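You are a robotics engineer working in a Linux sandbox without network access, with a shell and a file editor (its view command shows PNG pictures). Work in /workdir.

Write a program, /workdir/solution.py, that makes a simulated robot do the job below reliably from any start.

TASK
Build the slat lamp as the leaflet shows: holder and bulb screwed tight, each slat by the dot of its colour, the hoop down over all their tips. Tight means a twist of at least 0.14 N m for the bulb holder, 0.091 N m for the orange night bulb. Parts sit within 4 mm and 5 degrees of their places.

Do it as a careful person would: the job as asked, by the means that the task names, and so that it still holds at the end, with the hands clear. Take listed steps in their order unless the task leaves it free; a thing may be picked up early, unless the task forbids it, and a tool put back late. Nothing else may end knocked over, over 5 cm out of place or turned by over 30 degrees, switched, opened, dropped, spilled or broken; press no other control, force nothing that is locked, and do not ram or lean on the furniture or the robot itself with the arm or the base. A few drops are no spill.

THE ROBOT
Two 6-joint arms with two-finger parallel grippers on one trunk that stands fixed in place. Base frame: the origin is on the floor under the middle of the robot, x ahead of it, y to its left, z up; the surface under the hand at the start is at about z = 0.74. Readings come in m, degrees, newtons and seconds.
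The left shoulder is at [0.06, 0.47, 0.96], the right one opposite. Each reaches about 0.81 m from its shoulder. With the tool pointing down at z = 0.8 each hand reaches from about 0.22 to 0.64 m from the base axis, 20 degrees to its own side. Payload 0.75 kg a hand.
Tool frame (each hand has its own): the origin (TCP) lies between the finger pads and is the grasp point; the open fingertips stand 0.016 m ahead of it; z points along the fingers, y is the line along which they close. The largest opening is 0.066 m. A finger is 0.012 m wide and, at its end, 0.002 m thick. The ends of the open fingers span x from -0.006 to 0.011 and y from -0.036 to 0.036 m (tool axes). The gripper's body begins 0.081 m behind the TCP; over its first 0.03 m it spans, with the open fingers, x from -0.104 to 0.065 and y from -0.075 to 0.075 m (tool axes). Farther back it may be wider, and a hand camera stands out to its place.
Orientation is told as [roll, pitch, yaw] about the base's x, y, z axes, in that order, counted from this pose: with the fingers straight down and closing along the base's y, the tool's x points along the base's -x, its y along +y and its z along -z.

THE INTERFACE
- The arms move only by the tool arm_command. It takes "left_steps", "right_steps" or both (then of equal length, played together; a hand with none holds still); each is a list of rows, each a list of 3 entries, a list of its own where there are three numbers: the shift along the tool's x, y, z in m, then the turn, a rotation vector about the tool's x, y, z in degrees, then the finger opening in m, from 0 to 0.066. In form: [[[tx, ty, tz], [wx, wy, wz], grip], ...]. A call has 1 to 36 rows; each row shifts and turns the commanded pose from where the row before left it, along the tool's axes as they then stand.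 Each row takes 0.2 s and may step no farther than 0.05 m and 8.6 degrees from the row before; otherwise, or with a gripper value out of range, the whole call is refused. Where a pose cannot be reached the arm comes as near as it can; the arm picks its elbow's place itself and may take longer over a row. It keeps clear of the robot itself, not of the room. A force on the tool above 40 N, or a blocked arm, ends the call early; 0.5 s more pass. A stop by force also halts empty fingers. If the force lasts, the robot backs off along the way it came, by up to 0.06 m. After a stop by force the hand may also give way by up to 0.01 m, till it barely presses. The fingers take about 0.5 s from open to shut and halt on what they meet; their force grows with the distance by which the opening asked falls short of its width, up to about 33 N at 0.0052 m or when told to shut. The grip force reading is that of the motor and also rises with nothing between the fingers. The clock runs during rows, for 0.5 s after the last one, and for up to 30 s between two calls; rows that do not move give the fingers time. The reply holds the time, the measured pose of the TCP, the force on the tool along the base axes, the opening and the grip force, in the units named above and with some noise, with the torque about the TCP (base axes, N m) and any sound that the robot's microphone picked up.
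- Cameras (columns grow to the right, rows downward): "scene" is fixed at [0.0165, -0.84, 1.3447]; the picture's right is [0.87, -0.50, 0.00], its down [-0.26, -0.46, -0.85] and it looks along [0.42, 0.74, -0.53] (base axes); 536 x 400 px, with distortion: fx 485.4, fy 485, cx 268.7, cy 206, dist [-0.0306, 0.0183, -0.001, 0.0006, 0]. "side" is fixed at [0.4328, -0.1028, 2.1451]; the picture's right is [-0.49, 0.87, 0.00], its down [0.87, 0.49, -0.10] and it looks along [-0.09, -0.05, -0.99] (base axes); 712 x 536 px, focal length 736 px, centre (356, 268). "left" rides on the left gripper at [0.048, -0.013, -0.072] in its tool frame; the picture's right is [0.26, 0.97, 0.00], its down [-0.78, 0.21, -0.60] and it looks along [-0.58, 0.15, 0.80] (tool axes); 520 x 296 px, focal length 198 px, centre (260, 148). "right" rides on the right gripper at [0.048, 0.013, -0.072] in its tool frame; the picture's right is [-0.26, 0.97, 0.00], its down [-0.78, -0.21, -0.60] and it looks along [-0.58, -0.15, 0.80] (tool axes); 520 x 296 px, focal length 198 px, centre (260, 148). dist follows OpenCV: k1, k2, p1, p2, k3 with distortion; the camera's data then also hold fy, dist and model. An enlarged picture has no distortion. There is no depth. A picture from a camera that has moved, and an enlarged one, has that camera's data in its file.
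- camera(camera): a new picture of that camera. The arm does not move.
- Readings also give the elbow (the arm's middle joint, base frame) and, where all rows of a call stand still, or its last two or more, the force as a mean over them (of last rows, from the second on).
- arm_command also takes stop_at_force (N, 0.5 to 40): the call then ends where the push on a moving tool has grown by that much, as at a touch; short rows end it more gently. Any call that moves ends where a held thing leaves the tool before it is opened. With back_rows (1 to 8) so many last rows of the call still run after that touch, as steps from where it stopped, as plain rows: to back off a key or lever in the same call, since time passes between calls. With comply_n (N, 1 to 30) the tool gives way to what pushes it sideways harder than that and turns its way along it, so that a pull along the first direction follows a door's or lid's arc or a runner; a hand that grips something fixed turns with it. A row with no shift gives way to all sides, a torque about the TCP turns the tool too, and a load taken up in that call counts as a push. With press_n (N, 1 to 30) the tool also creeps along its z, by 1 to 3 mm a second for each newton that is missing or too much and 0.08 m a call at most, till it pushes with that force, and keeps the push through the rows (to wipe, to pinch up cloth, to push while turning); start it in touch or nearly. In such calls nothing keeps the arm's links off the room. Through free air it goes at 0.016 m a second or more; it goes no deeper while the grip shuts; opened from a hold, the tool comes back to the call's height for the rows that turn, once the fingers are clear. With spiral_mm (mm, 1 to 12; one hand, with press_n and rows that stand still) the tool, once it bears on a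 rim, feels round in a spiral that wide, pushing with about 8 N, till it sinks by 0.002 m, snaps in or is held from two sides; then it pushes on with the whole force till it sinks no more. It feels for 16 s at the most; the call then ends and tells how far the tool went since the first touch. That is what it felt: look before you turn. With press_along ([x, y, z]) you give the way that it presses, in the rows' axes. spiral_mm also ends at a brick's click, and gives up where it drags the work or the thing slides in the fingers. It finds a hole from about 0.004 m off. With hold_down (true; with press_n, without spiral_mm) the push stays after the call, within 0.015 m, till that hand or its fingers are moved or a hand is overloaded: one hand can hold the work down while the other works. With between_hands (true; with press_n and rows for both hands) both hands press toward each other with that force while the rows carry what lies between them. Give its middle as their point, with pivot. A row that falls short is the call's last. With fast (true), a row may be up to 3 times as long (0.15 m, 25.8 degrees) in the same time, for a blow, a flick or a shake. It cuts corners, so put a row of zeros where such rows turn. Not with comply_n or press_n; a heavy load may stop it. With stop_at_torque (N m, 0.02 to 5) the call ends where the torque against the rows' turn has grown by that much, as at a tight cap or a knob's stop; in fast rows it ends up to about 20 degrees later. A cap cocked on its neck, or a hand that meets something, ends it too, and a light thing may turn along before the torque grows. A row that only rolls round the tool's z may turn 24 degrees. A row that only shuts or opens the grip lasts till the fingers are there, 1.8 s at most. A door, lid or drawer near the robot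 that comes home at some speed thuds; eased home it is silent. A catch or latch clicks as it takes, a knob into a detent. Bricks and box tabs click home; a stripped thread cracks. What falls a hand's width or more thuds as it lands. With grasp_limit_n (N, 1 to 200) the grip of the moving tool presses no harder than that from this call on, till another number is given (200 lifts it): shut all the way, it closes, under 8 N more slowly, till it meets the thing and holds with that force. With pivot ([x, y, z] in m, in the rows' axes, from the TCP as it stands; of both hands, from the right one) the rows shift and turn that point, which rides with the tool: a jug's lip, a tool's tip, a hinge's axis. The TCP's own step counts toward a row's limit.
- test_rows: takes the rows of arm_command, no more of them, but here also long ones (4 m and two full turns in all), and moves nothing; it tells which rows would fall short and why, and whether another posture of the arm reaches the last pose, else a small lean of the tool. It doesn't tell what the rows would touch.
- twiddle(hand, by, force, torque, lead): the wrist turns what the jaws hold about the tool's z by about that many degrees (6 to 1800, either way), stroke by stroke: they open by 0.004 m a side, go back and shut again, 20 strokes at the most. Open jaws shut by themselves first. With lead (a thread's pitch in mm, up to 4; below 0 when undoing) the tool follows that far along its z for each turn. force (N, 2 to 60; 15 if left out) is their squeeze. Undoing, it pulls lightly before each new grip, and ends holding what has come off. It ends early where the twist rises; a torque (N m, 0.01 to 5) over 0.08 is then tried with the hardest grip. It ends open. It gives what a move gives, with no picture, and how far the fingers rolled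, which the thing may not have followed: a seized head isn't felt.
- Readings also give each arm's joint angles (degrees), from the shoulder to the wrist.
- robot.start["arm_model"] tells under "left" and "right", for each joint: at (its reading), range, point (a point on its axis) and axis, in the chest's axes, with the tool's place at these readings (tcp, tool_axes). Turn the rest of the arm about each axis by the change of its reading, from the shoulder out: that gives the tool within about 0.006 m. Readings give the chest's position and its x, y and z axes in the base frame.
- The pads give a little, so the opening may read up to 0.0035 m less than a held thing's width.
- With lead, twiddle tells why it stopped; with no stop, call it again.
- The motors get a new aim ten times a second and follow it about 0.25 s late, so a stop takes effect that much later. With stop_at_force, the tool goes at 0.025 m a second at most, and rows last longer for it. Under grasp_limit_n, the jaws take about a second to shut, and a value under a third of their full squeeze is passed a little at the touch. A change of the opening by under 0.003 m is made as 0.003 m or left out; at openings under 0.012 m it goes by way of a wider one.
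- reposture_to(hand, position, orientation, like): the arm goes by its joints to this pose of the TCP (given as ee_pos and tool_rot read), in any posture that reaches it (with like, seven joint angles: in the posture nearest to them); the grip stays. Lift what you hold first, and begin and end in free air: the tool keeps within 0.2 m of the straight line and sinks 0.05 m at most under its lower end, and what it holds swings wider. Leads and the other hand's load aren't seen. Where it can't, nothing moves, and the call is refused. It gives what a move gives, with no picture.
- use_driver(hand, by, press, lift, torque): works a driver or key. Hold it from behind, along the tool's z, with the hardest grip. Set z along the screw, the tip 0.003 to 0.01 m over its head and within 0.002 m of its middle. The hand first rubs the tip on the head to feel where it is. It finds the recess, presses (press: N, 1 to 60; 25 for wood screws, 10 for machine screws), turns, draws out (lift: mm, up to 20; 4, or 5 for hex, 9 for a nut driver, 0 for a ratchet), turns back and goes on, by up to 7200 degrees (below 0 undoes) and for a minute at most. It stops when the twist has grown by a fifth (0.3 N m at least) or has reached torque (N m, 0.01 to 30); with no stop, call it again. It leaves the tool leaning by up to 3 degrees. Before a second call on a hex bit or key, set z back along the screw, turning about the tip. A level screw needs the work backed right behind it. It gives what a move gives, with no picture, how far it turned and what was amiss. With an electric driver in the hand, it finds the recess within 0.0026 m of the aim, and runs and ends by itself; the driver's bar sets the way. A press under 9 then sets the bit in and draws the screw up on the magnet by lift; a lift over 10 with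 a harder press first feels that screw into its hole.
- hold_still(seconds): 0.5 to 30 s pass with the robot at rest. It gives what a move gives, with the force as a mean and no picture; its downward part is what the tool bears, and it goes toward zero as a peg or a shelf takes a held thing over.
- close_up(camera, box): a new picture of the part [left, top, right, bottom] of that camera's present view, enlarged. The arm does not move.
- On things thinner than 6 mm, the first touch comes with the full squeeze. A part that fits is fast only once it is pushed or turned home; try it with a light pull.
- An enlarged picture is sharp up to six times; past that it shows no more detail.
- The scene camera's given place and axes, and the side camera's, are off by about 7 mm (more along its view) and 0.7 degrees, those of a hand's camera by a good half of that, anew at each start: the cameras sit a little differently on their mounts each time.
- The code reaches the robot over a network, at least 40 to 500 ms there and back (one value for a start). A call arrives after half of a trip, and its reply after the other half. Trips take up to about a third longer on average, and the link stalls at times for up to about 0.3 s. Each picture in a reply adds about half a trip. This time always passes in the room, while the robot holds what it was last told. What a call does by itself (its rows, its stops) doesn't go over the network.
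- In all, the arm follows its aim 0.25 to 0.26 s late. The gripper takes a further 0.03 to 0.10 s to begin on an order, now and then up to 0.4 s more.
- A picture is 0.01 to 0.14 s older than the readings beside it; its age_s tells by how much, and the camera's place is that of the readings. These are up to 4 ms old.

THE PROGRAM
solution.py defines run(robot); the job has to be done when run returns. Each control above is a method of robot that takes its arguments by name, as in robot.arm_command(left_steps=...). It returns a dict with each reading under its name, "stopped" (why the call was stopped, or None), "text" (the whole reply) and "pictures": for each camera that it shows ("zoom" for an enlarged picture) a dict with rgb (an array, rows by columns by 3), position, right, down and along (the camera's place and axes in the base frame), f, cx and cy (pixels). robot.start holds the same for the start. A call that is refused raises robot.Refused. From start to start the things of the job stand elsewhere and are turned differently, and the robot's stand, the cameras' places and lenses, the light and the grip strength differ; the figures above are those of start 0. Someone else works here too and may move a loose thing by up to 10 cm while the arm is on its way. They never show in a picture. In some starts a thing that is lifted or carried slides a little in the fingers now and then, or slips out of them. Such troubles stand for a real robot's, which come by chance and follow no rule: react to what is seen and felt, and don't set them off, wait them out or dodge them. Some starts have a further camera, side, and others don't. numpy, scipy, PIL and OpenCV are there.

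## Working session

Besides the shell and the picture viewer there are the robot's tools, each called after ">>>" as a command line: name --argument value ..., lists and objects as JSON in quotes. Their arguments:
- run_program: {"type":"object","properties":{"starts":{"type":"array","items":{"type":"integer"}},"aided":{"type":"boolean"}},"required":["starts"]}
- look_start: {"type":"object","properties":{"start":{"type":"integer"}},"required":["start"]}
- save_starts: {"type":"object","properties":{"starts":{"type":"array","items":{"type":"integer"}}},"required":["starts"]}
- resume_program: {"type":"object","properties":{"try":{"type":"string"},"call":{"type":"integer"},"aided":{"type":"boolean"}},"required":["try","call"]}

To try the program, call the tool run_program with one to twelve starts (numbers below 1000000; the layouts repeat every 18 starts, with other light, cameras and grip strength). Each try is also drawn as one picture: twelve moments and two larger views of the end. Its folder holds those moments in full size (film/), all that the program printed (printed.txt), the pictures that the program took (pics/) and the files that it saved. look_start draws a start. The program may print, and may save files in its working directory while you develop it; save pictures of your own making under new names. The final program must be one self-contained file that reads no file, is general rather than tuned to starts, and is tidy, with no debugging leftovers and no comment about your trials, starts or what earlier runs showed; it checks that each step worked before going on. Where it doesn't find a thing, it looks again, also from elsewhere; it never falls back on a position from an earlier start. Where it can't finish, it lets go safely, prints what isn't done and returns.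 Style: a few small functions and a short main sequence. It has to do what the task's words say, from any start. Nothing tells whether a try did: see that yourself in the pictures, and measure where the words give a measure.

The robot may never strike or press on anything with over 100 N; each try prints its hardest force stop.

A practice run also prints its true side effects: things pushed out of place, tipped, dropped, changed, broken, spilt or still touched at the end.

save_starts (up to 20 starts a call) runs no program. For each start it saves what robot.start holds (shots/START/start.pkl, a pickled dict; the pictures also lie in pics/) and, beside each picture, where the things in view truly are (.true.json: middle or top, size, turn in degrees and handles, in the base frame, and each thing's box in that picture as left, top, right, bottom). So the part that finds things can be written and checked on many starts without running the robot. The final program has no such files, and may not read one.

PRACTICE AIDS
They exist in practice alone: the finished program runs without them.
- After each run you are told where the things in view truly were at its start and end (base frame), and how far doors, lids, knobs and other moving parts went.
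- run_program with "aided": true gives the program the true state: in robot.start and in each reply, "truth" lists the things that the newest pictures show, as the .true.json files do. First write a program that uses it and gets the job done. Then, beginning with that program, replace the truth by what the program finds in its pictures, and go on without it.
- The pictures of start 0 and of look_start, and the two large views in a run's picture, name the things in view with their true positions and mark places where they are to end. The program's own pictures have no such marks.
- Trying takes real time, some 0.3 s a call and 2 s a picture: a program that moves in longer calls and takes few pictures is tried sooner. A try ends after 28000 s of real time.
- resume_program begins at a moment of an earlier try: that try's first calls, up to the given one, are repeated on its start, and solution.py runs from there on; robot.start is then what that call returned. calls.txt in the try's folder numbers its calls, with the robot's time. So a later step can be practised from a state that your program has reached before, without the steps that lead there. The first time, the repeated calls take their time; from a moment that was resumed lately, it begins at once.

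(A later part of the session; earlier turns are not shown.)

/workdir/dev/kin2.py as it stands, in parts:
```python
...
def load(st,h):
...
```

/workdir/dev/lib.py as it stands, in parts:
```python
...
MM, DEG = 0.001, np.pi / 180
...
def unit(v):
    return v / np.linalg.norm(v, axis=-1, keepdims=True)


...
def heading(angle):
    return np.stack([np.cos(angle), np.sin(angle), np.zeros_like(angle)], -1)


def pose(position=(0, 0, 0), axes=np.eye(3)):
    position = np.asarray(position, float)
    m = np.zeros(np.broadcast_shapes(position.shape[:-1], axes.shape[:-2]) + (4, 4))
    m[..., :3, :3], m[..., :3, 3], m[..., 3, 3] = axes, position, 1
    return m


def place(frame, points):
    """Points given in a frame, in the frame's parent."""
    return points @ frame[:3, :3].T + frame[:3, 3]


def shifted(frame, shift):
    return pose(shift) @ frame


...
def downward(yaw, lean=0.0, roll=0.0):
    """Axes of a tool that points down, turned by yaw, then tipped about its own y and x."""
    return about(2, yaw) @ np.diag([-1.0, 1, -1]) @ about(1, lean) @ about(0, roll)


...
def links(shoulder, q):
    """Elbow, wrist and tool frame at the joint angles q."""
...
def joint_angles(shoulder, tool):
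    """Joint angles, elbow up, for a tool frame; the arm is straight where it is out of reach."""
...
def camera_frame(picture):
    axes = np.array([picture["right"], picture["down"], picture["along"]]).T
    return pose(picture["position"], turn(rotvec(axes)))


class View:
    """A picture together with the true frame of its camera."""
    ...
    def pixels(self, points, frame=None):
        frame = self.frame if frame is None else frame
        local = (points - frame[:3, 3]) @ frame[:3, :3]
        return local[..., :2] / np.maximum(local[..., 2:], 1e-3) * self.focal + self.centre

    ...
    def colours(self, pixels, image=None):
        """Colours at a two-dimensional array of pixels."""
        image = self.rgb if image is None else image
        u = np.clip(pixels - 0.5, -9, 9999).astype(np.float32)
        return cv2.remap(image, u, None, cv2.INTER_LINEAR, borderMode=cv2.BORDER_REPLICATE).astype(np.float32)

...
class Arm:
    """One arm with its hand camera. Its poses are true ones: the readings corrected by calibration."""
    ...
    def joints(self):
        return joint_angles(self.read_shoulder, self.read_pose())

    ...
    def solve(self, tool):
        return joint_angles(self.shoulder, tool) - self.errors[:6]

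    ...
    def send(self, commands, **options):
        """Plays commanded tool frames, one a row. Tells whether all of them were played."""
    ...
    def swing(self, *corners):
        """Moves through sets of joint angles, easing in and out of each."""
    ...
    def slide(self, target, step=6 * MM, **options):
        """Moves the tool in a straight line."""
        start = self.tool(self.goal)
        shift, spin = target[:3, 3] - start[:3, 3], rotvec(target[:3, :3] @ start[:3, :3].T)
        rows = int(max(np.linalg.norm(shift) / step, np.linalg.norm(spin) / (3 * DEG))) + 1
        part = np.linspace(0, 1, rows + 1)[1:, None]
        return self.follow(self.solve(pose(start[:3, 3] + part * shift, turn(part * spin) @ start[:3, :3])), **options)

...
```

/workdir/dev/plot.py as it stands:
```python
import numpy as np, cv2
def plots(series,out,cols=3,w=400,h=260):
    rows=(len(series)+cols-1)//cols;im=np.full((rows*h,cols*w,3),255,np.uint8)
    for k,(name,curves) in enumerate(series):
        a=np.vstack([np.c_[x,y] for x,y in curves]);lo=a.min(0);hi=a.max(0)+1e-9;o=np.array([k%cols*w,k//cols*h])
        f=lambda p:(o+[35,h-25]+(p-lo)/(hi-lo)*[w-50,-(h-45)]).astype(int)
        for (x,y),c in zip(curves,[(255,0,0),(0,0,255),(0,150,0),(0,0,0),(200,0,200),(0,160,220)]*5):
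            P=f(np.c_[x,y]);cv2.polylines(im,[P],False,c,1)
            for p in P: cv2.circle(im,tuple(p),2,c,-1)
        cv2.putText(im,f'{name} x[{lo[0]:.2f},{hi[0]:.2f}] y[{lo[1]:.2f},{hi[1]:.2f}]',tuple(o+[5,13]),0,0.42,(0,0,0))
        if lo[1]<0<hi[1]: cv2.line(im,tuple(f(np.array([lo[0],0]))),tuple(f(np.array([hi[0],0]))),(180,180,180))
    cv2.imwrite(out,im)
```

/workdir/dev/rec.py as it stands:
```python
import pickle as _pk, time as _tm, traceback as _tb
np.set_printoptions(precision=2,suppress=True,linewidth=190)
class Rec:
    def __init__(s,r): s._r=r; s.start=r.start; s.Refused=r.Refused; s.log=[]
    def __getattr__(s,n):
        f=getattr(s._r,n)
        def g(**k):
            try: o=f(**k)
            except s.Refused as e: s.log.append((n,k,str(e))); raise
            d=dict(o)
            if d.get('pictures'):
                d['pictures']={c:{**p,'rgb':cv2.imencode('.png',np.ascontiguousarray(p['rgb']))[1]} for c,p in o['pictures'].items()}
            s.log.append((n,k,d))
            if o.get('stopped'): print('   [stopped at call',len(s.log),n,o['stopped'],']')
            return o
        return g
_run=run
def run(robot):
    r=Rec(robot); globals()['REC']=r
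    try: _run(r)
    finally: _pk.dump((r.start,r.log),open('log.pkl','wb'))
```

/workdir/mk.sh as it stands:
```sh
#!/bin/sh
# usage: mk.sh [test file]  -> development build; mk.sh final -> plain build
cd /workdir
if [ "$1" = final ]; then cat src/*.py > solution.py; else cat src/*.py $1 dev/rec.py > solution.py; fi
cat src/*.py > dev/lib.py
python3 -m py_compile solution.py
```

>>> run_program --starts '[14]' --aided true

```text
start 14: the program ran to its end; ended at 269 s after 106 calls; force stops 0; side effects: none; picture: runs/008_start14/film.png
truly, at the start (base frame, m): shade slat middle [0.324, -0.295, 0.813], turned -90.0 degrees; shade slat middle [0.278, 0.015, 0.813], turned -90.0 degrees; shade slat middle [0.416, -0.295, 0.813], turned -90.0 degrees; shade slat middle [0.462, 0.015, 0.813], turned -90.0 degrees; shade slat middle [0.37, 0.015, 0.813], turned -90.0 degrees; shade slat middle [0.462, -0.295, 0.813], turned -90.0 degrees; shade slat middle [0.508, 0.015, 0.813], turned -90.0 degrees; shade slat middle [0.278, -0.295, 0.813], turned -90.0 degrees; shade slat middle [0.508, -0.295, 0.813], turned -90.0 degrees; shade slat middle [0.416, 0.015, 0.813], turned -90.0 degrees; shade slat middle [0.324, 0.015, 0.813], turned -90.0 degrees; shade slat middle [0.37, -0.295, 0.813], turned -90.0 degrees; grooved hoop middle [0.417, 0.196, 0.758], turned -13.0 degrees; bulb holder middle [0.403, -0.443, 0.766], turned -17.0 degrees; orange night bulb middle [0.492, -0.503, 0.763], turned -174.0 degrees; slotted lamp base middle [0.405, -0.14, 0.771], turned -90.0 degrees
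truly, at the end (base frame, m): shade slat middle [0.324, -0.295, 0.813], turned -90.0 degrees; shade slat middle [0.278, 0.015, 0.813], turned -90.0 degrees; shade slat middle [0.416, -0.295, 0.813], turned -90.0 degrees; shade slat middle [0.462, 0.015, 0.813], turned -90.0 degrees; shade slat middle [0.37, 0.015, 0.813], turned -90.0 degrees; shade slat middle [0.462, -0.295, 0.813], turned -90.0 degrees; shade slat middle [0.508, 0.015, 0.813], turned -90.0 degrees; shade slat middle [0.278, -0.295, 0.813], turned -90.0 degrees; shade slat middle [0.508, -0.295, 0.813], turned -90.0 degrees; shade slat middle [0.416, 0.015, 0.813], turned -90.0 degrees; shade slat middle [0.324, 0.015, 0.813], turned -90.0 degrees; shade slat middle [0.37, -0.295, 0.813], turned -90.0 degrees; grooved hoop middle [0.417, 0.196, 0.758], turned -13.0 degrees; bulb holder middle [0.403, -0.443, 0.766], turned -17.0 degrees; orange night bulb middle [0.492, -0.503, 0.763], turned -174.0 degrees; slotted lamp base middle [0.405, -0.14, 0.771], turned -90.0 degrees
257
[ 50.41 -68.56  70.84   0.    87.72  50.41] 10 pre 6.26 res 0.14 [-0.73  0.01  0.01  2.68  0.85  0.3 ] [ 4.74 -3.19  0.97 -0.43  1.16  0.46] track [-0.09  0.61 -0.59 -0.05  0.19 -0.09]
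[  47.35  -75.86  104.1    -6.91   32.16 -167.77] 8 pre 3.88 res 0.13 [-0.48 -0.11 -0.04  2.88  1.52  0.6 ] [ 7.35 -3.41 -0.48  1.19  1.17  0.67] track [-0.05  0.24 -0.18 -0.48  0.24  0.58]
[  -0.29  -75.95  107.71   45.42   58.06 -138.41] 10 pre 1.84 res 0.16 [-0.51 -0.13 -0.35  2.59  1.91  0.67] [ 5.48 -1.98 -2.24  1.79  0.59  0.28] track [-0.21 -0.21  0.01  0.55  0.17 -0.47]
[  66.8   -32.61   32.26  -36.65  102.4  -110.64] 11 pre 0.8 res 0.19 [-0.52  0.02 -0.47  2.59  1.75  0.64] [ 3.77 -3.53 -0.03  1.77 -1.1   2.23] track [ 0.07  0.97 -0.59 -0.26  0.35 -0.17]
[ 65.74 -86.54 102.73 -39.23  60.57 -65.22] 11 pre 0.56 res 0.33 [-0.74  0.   -0.54  2.6   1.89  0.37] [ 3.03 -2.09 -0.93  0.64 -0.04  2.18] track [ 0.24  0.04  0.11 -0.63  0.33  0.37]
[  35.64 -112.13  140.93    2.15   22.93  -39.25] 9 pre 1.04 res 0.54 [-0.51  0.14 -0.6   2.58  1.82  0.61] [ 3.85 -3.76  0.36  0.27  0.03  2.81] track [ 0.09 -0.46 -0.02 -0.1  -0.28  0.45]
[ 18.62 -76.45 102.27  42.94  62.98  45.56] 10 pre 0.34 res 0.61 [-0.26 -0.09 -0.54  2.6   1.85  0.84] [ 5.36 -5.22 -0.78  0.52  0.51  3.18] track [ 0.08  0.31  0.07  0.08 -0.02 -0.18]
[  74.23 -103.16  135.17  -46.89   45.54   51.25] 9 pre 0.83 res 0.5 [-0.18 -0.33 -0.45  2.63  1.91  0.92] [ 6.27 -5.69 -2.33  0.36  0.65  3.09] track [ 0.11 -0.35 -0.1  -0.45  0.32  0.62]
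[ 25.96 -83.13 108.34  36.77  38.58 155.27] 10 pre 0.18 res 0.51 [-0.17 -0.43 -0.43  2.63  1.92  0.91] [ 6.27 -5.69 -2.83  0.46  0.67  3.13] track [-0.2   0.31  0.12  0.34  0.19 -0.46]
[ 76.56 -50.75  59.75 -28.88  84.81 156.87] 10 pre 0.4 res 0.53 [-0.39 -0.48 -0.41  2.64  1.92  0.69] [ 4.95 -4.55 -2.98  0.64  0.33  3.27] track [ 0.07  0.44  0.64 -0.37 -0.31  0.26]
az,el 123.91626366434794 48.36466317805225
```

```bash
cd /workdir; rm -f m.png; cat > dev/vw.py <<'E'
import sys,pickle,glob
from lib import *
from PIL import Image, ImageDraw
np.set_printoptions(precision=2,suppress=True,linewidth=190)
def last(pat='*'): return sorted(glob.glob('/workdir/runs/'+pat))[-1]
def loadviews(d):
    out=[]
    for n,dd in pickle.load(open(d+'/views.pkl','rb')):
        v=View.__new__(View);v.__dict__=dd;out.append((n,v))
    return out
def sheet(ims,cols=3,scale=1,out='/workdir/m.png',names=None):
    ims=[Image.fromarray(np.clip(i,0,255).astype(np.uint8)) for i in ims]
    if scale!=1: ims=[i.resize((int(i.width*scale),int(i.height*scale)),Image.LANCZOS) for i in ims]
    w=max(i.width for i in ims);h=max(i.height for i in ims);m=Image.new('RGB',(w*min(cols,len(ims)),h*((len(ims)+cols-1)//cols)))
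    for k,i in enumerate(ims):
        ImageDraw.Draw(i).text((3,3),str(names[k] if names else k),fill=(255,0,255));m.paste(i,(k%cols*w,k//cols*h))
    m.save(out)
def draw(v,lines,im=None,col=(255,0,255),closed=False):
    im=np.ascontiguousarray(v.rgb.copy()) if im is None else im
    for P in lines:
        u=np.clip((v.pixels(np.array(P,float))-0.5)*16,-1e6,1e6).astype(np.int32);cv2.polylines(im,[u],closed,col,1,cv2.LINE_AA,4)
    return im
E
cd dev; python3 - <<'E'
from vw import *
V=loadviews(last());V=[(n,v) for n,v in V if n not in('cal','grip')]
sheet([v.rgb for n,v in V],4,0.75,names=[f'{k} {n}' for k,(n,v) in enumerate(V)])
E
```

```text
(no output)
```

View /workdir/m.png

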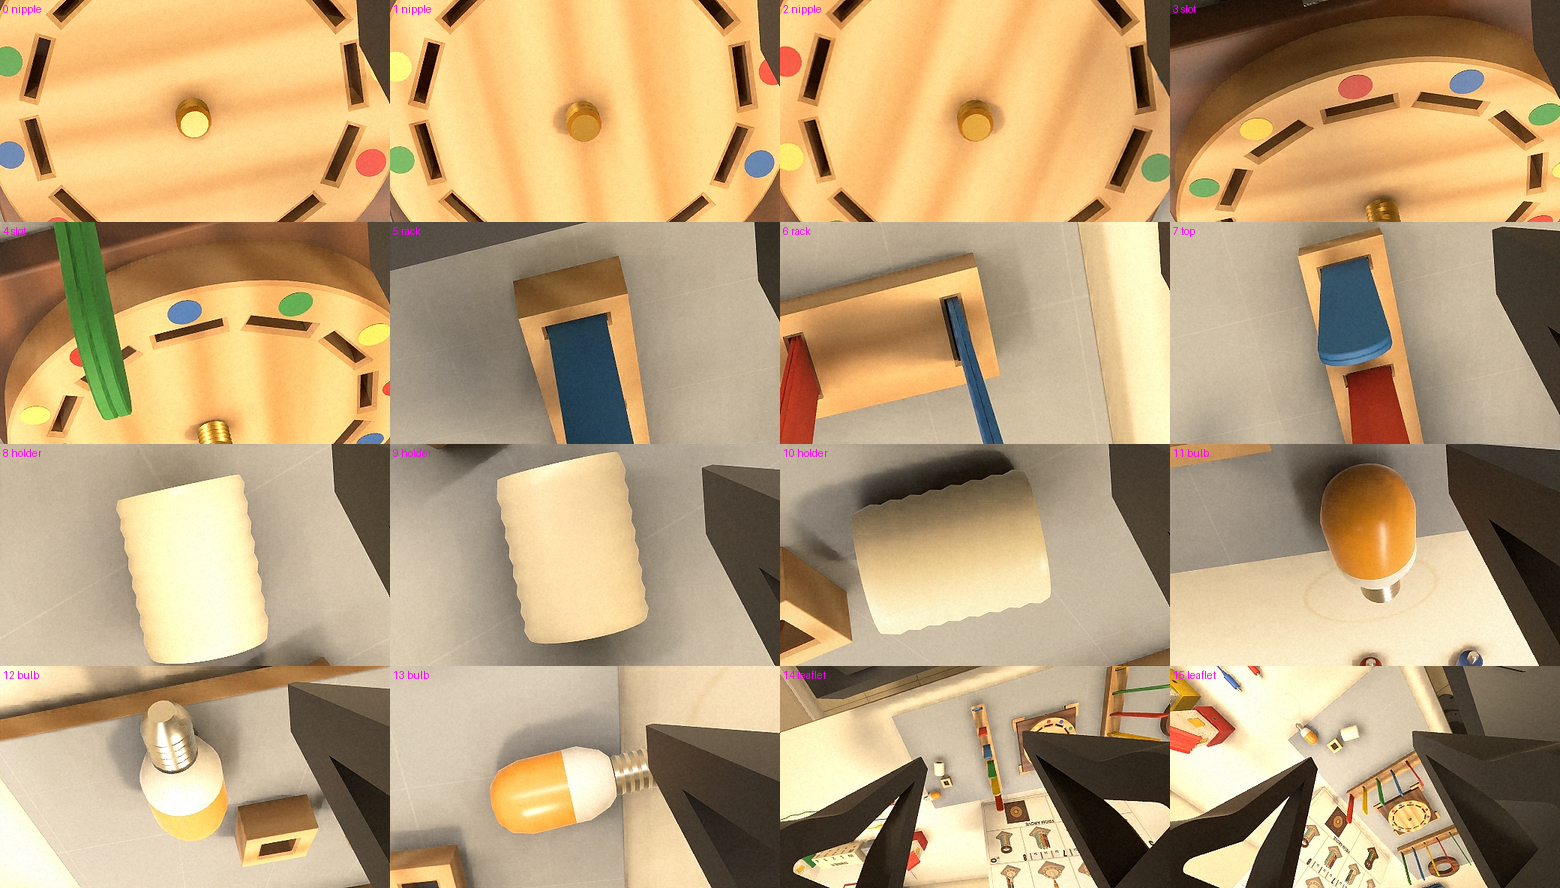

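```bash
cd /workdir/dev; rm -f ../m.png; python3 - <<'E'
from vw import *
V=loadviews(last());G=[v for n,v in V if n=='grip'];ims=[]
for k,v in enumerate(G):
    a=np.arange(-0.13,0.1301,0.0005);z=np.arange(-0.26,0.0401,0.0005);ax=Y if k<2 else X
    P=place(v.tool,a[None,:,None]*ax+z[:,None,None]*Z);im=np.ascontiguousarray((255*(v.colours(v.pixels(P))/255)**0.6).astype(np.uint8))
    for i in range(-120,121,20): cv2.line(im,(260+2*i,0),(260+2*i,600),(0,160,255) if i else (255,0,0),1);cv2.putText(im,str(i),(250+2*i,598),0,0.35,(255,0,0))
    for j in range(-260,41,20): cv2.line(im,(0,520+2*j),(520,520+2*j),(0,160,255) if j else (255,0,0),1);cv2.putText(im,str(j),(0,518+2*j),0,0.35,(255,0,0))
    ims.append(im)
sheet(ims,3)
E
```

```text
(no output)
```

View /workdir/m.png

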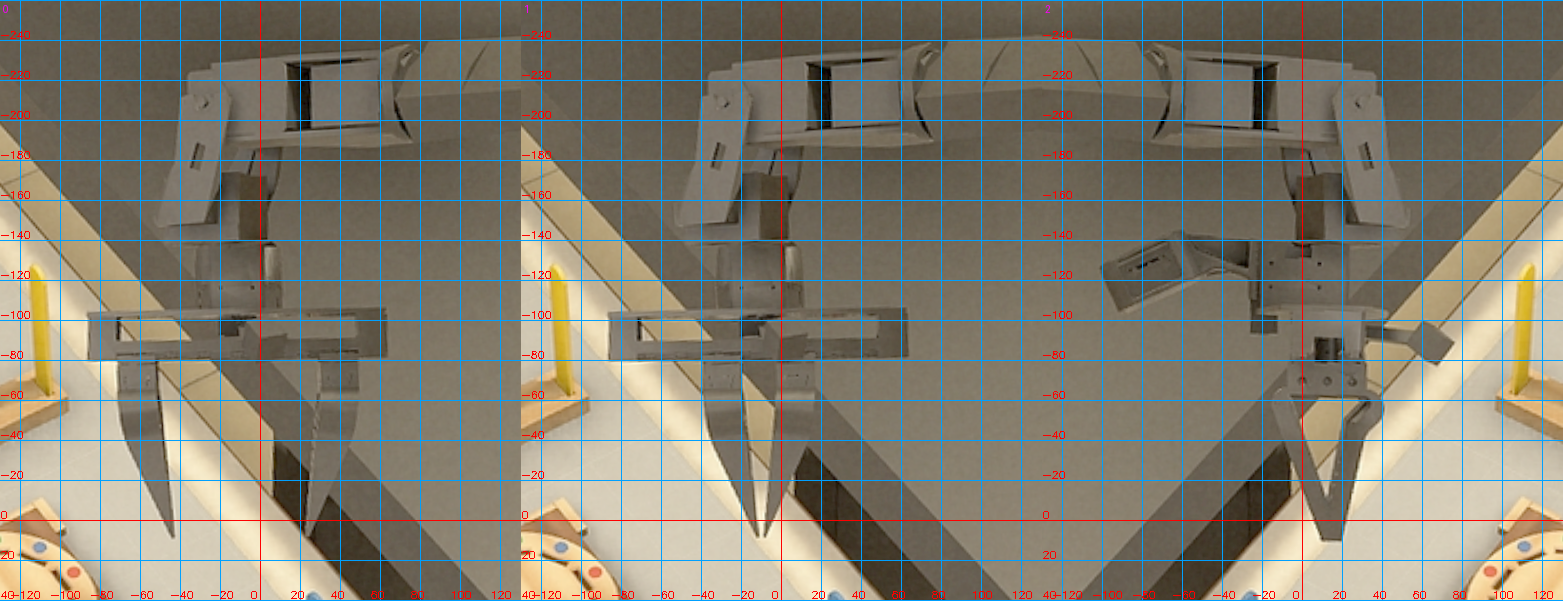

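```bash
cd /workdir/dev; rm -f ../m.png; cat >> vw.py <<'E'
def gridim(v,o,ax,ay,half,step,tick):
    a=np.arange(-half,half+1e-9,step);P=o+a[None,:,None]*ax+a[:,None,None]*ay
    im=np.ascontiguousarray(v.colours(v.pixels(P)).astype(np.uint8));n=len(a);ov=im.copy()
    for t in np.arange(-int(half/tick),int(half/tick)+1):
        i=int(round((half+t*tick)/step));c=(255,0,0) if t==0 else (0,100,255)
        cv2.line(ov,(i,0),(i,n),c,1);cv2.line(ov,(0,i),(n,i),c,1)
    im=cv2.addWeighted(im,.7,ov,.3,0)
    for t in np.arange(-int(half/tick),int(half/tick)+1):
        i=int(round((half+t*tick)/step));cv2.putText(im,f'{t*tick*1e3:.0f}',(i-6,n-3),0,0.33,(255,0,0));cv2.putText(im,f'{t*tick*1e3:.0f}',(0,i+3),0,0.33,(255,0,0))
    return im
E
python3 - <<'E'
from vw import *
A=loadviews(last());V=[v for n,v in A if n not in('cal','grip')];C=[v for n,v in A if n=='cal'];o=np.array([.405,-.14,.781])
ims=[gridim(V[1],o+[.048,0,0],X,Y,.015,.000075,.002),gridim(V[0],o+[0,0,0.01],X,Y,.015,.000075,.002),gridim(V[4],o+[0,0,0],X,-Z,.015,.000075,.002),
gridim(V[3],o+[-.064,0,-.01],Y,-Z,.03,.00015,.005),
gridim(V[6],o+[-.127,-.155,-.01],X,Y,.03,.00015,.005),gridim(V[5],o+[-.139,-.155,-.01],Y,-Z,.03,.00015,.005),gridim(V[7],o+[-.127,-.155,.085],Y,-Z,.03,.00015,.005),
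gridim(V[13],np.array([.492,-.503,.763]),heading(-84*DEG),heading(6*DEG),.04,.0002,.005),
gridim(V[9],np.array([.403,-.443,.766]),heading(-17*DEG),heading(73*DEG),.03,.00015,.005),
gridim(V[15],o+[0.05,-.33,-.03],X,Y,.12,.0006,.02),
gridim(V[15],o+[0.0,0,-.03],X,Y,.2,.001,.02),
gridim(V[14],o+[0.05,-.2,-.03],X,Y,.25,.00125,.05),
]
sheet(ims,4)
E
```

```text
(no output)
```

View /workdir/m.png

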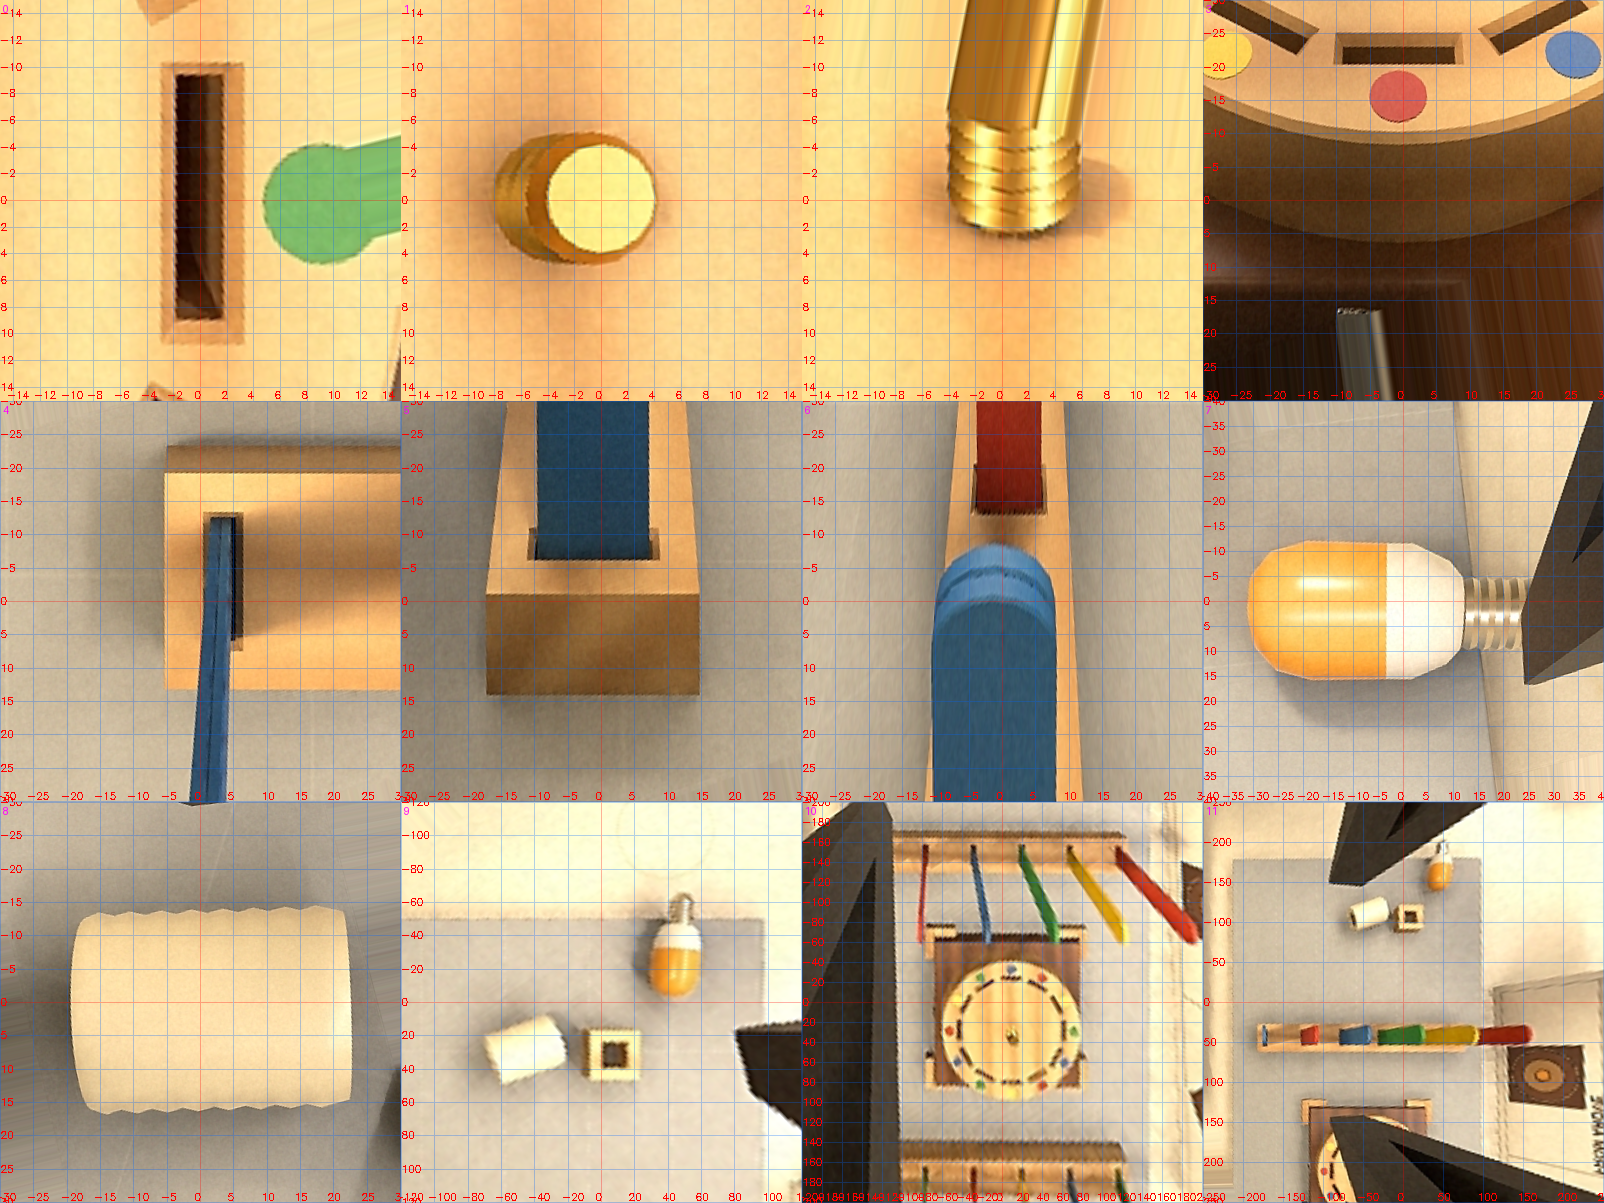

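```bash
cd /workdir/dev; rm -f ../m.png; cat >> vw.py <<'E'
def startviews(s):
    d=pickle.load(open(f'/workdir/shots/{s}/start.pkl','rb'));import json
    T={}
    for c in d['pictures']:
        for t in json.load(open(f'/workdir/shots/{s}/pics/000_{c}.true.json'))['things']: T[t['name']]=t
    return {c:View(p,camera_frame(p)) for c,p in d['pictures'].items()},T
def ray(v,u): return v.frame[:3,:3]@np.r_[(np.array(u)-v.centre)/v.focal,1]
def tri(*vu):
    A=0;b=0
    for v,u in vu:
        d=unit(ray(v,u));M=np.eye(3)-np.outer(d,d);A=A+M;b=b+M@v.frame[:3,3]
    return np.linalg.solve(A,b)
def onz(v,u,z):
    d=ray(v,u);return v.frame[:3,3]+d*(z-v.frame[2,3])/d[2]
E
python3 - <<'E'
from vw import *
V,T=startviews(0);o=np.array([.405,-.14,0])
np.set_printoptions(precision=3)
print(tri((V['scene'],(474,137)),(V['side'],(127,430)))-o, onz(V['scene'],(390,283),.74)-o,onz(V['side'],(177,350),.74)-o)
V4,T4=startviews(4);o4=np.array([.455,-.09,0]);V4['scene'].frame[:3,3]-=o4-o
print(tri((V['scene'],(329,77)),(V4['scene'],(36,90)))-o,tri((V['scene'],(474,137)),(V4['scene'],(187,19)))-o,onz(V4['scene'],(134,259),.74)-o,onz(V4['scene'],(249,141),.74)-o)
ims=[]
for s in (0,3,5,6,8,9,11,16):
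    V,T=startviews(s);o=np.array(T['slotted lamp base']['centre']);o[2]=.751
    ims.append(gridim(V['side'],o+[0,-.1,0],Y,X,.5,.0025,.1)[60:340])
sheet(ims,4)
E
```

```text
[ 0.309 -0.204  1.002] [ 0.157 -0.209  0.74 ] [ 0.201 -0.255  0.74 ]
[0.302 0.206 1.011] [ 0.296 -0.215  1.015] [0.167 0.224 0.74 ] [ 0.169 -0.239  0.74 ]
```

View /workdir/m.png

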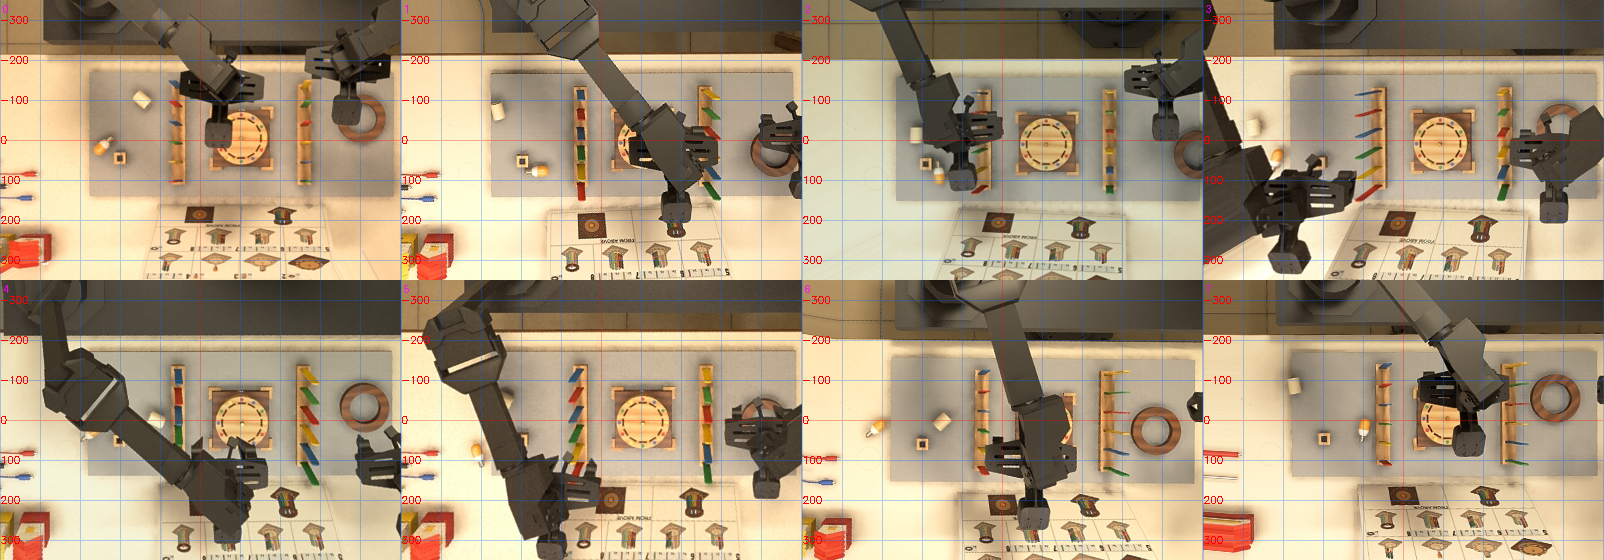

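```bash
cd /workdir; cat > dev/t.py <<'E'
def run(robot):
    R=Arm(robot,'right');LOG={}
    for name,p in(('mid',[0.42,-0.15,0.95]),('far',[0.47,-0.07,0.93])):
      t=pose(p,downward(0.3));R.swing(R.solve(shifted(t,-0.02*X+0.02*Z)));R.slide(t);R.send([R.command]*20)
      q=joint_angles(R.read_shoulder,R.command);q0=R.joints()
      for j,st in((4,0.06),(3,0.06),(0,0.04)):
        o=[];qs=q.copy();q0=R.joints()
        for s in [1]*14+[-1]*14:
            q=q+np.eye(6)[j]*st*s*DEG;R.send([links(R.read_shoulder,q)[2]])
            o.append(np.r_[(q-qs)[j],R.joints()-q0]/DEG)
        LOG[name,j]=o
    _pk.dump(LOG,open('o.pkl','wb'))
E
./mk.sh dev/t.py
```

```text
(no output)
```

>>> run_program --starts '[1]'

```text
start 1: the program ran to its end; ended at 152 s after 174 calls; force stops 0; side effects: none; picture: runs/009_start1/film.png
truly, at the start (base frame, m): shade slat middle [0.324, -0.295, 0.813], turned -90.0 degrees; shade slat middle [0.278, 0.015, 0.813], turned -90.0 degrees; shade slat middle [0.416, -0.295, 0.813], turned -90.0 degrees; shade slat middle [0.462, 0.015, 0.813], turned -90.0 degrees; shade slat middle [0.37, 0.015, 0.813], turned -90.0 degrees; shade slat middle [0.462, -0.295, 0.813], turned -90.0 degrees; shade slat middle [0.508, 0.015, 0.813], turned -90.0 degrees; shade slat middle [0.278, -0.295, 0.813], turned -90.0 degrees; shade slat middle [0.508, -0.295, 0.813], turned -90.0 degrees; shade slat middle [0.416, 0.015, 0.813], turned -90.0 degrees; shade slat middle [0.324, 0.015, 0.813], turned -90.0 degrees; shade slat middle [0.37, -0.295, 0.813], turned -90.0 degrees; grooved hoop middle [0.394, 0.231, 0.758], turned -36.0 degrees; bulb holder middle [0.307, -0.352, 0.766], turned 23.0 degrees; orange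 night bulb middle [0.447, -0.474, 0.763], turned -120.0 degrees; slotted lamp base middle [0.405, -0.14, 0.771], turned -90.0 degrees
truly, at the end (base frame, m): shade slat middle [0.324, -0.295, 0.813], turned -90.0 degrees; shade slat middle [0.278, 0.015, 0.813], turned -90.0 degrees; shade slat middle [0.416, -0.295, 0.813], turned -90.0 degrees; shade slat middle [0.462, 0.015, 0.813], turned -90.0 degrees; shade slat middle [0.37, 0.015, 0.813], turned -90.0 degrees; shade slat middle [0.462, -0.295, 0.813], turned -90.0 degrees; shade slat middle [0.508, 0.015, 0.813], turned -90.0 degrees; shade slat middle [0.278, -0.295, 0.813], turned -90.0 degrees; shade slat middle [0.508, -0.295, 0.813], turned -90.0 degrees; shade slat middle [0.416, 0.015, 0.813], turned -90.0 degrees; shade slat middle [0.324, 0.015, 0.813], turned -90.0 degrees; shade slat middle [0.37, -0.295, 0.813], turned -90.0 degrees; grooved hoop middle [0.394, 0.231, 0.758], turned -36.0 degrees; bulb holder middle [0.307, -0.352, 0.766], turned 23.0 degrees; orange night bulb middle [0.447, -0.474, 0.763], turned -120.0 degrees; slotted lamp base middle [0.405, -0.14, 0.771], turned -90.0 degrees
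```

```bash
cd /workdir; rm -f m.png; D=$(ls -d runs/* | tail -1); python3 - <<E
import sys;sys.path.insert(0,'dev')
from plot import *; import pickle
L=pickle.load(open('$D/o.pkl','rb'));S=[]
for k,v in L.items():
    v=np.array(v);x=np.arange(len(v));j=k[1]
    S.append((str(k),[(x,v[:,0]),(x,v[:,1+j])]+[(x,v[:,1+i]) for i in range(5) if i!=j]))
plots(S,'m.png',cols=3,w=420,h=260)
E
```

```text
(no output)
```

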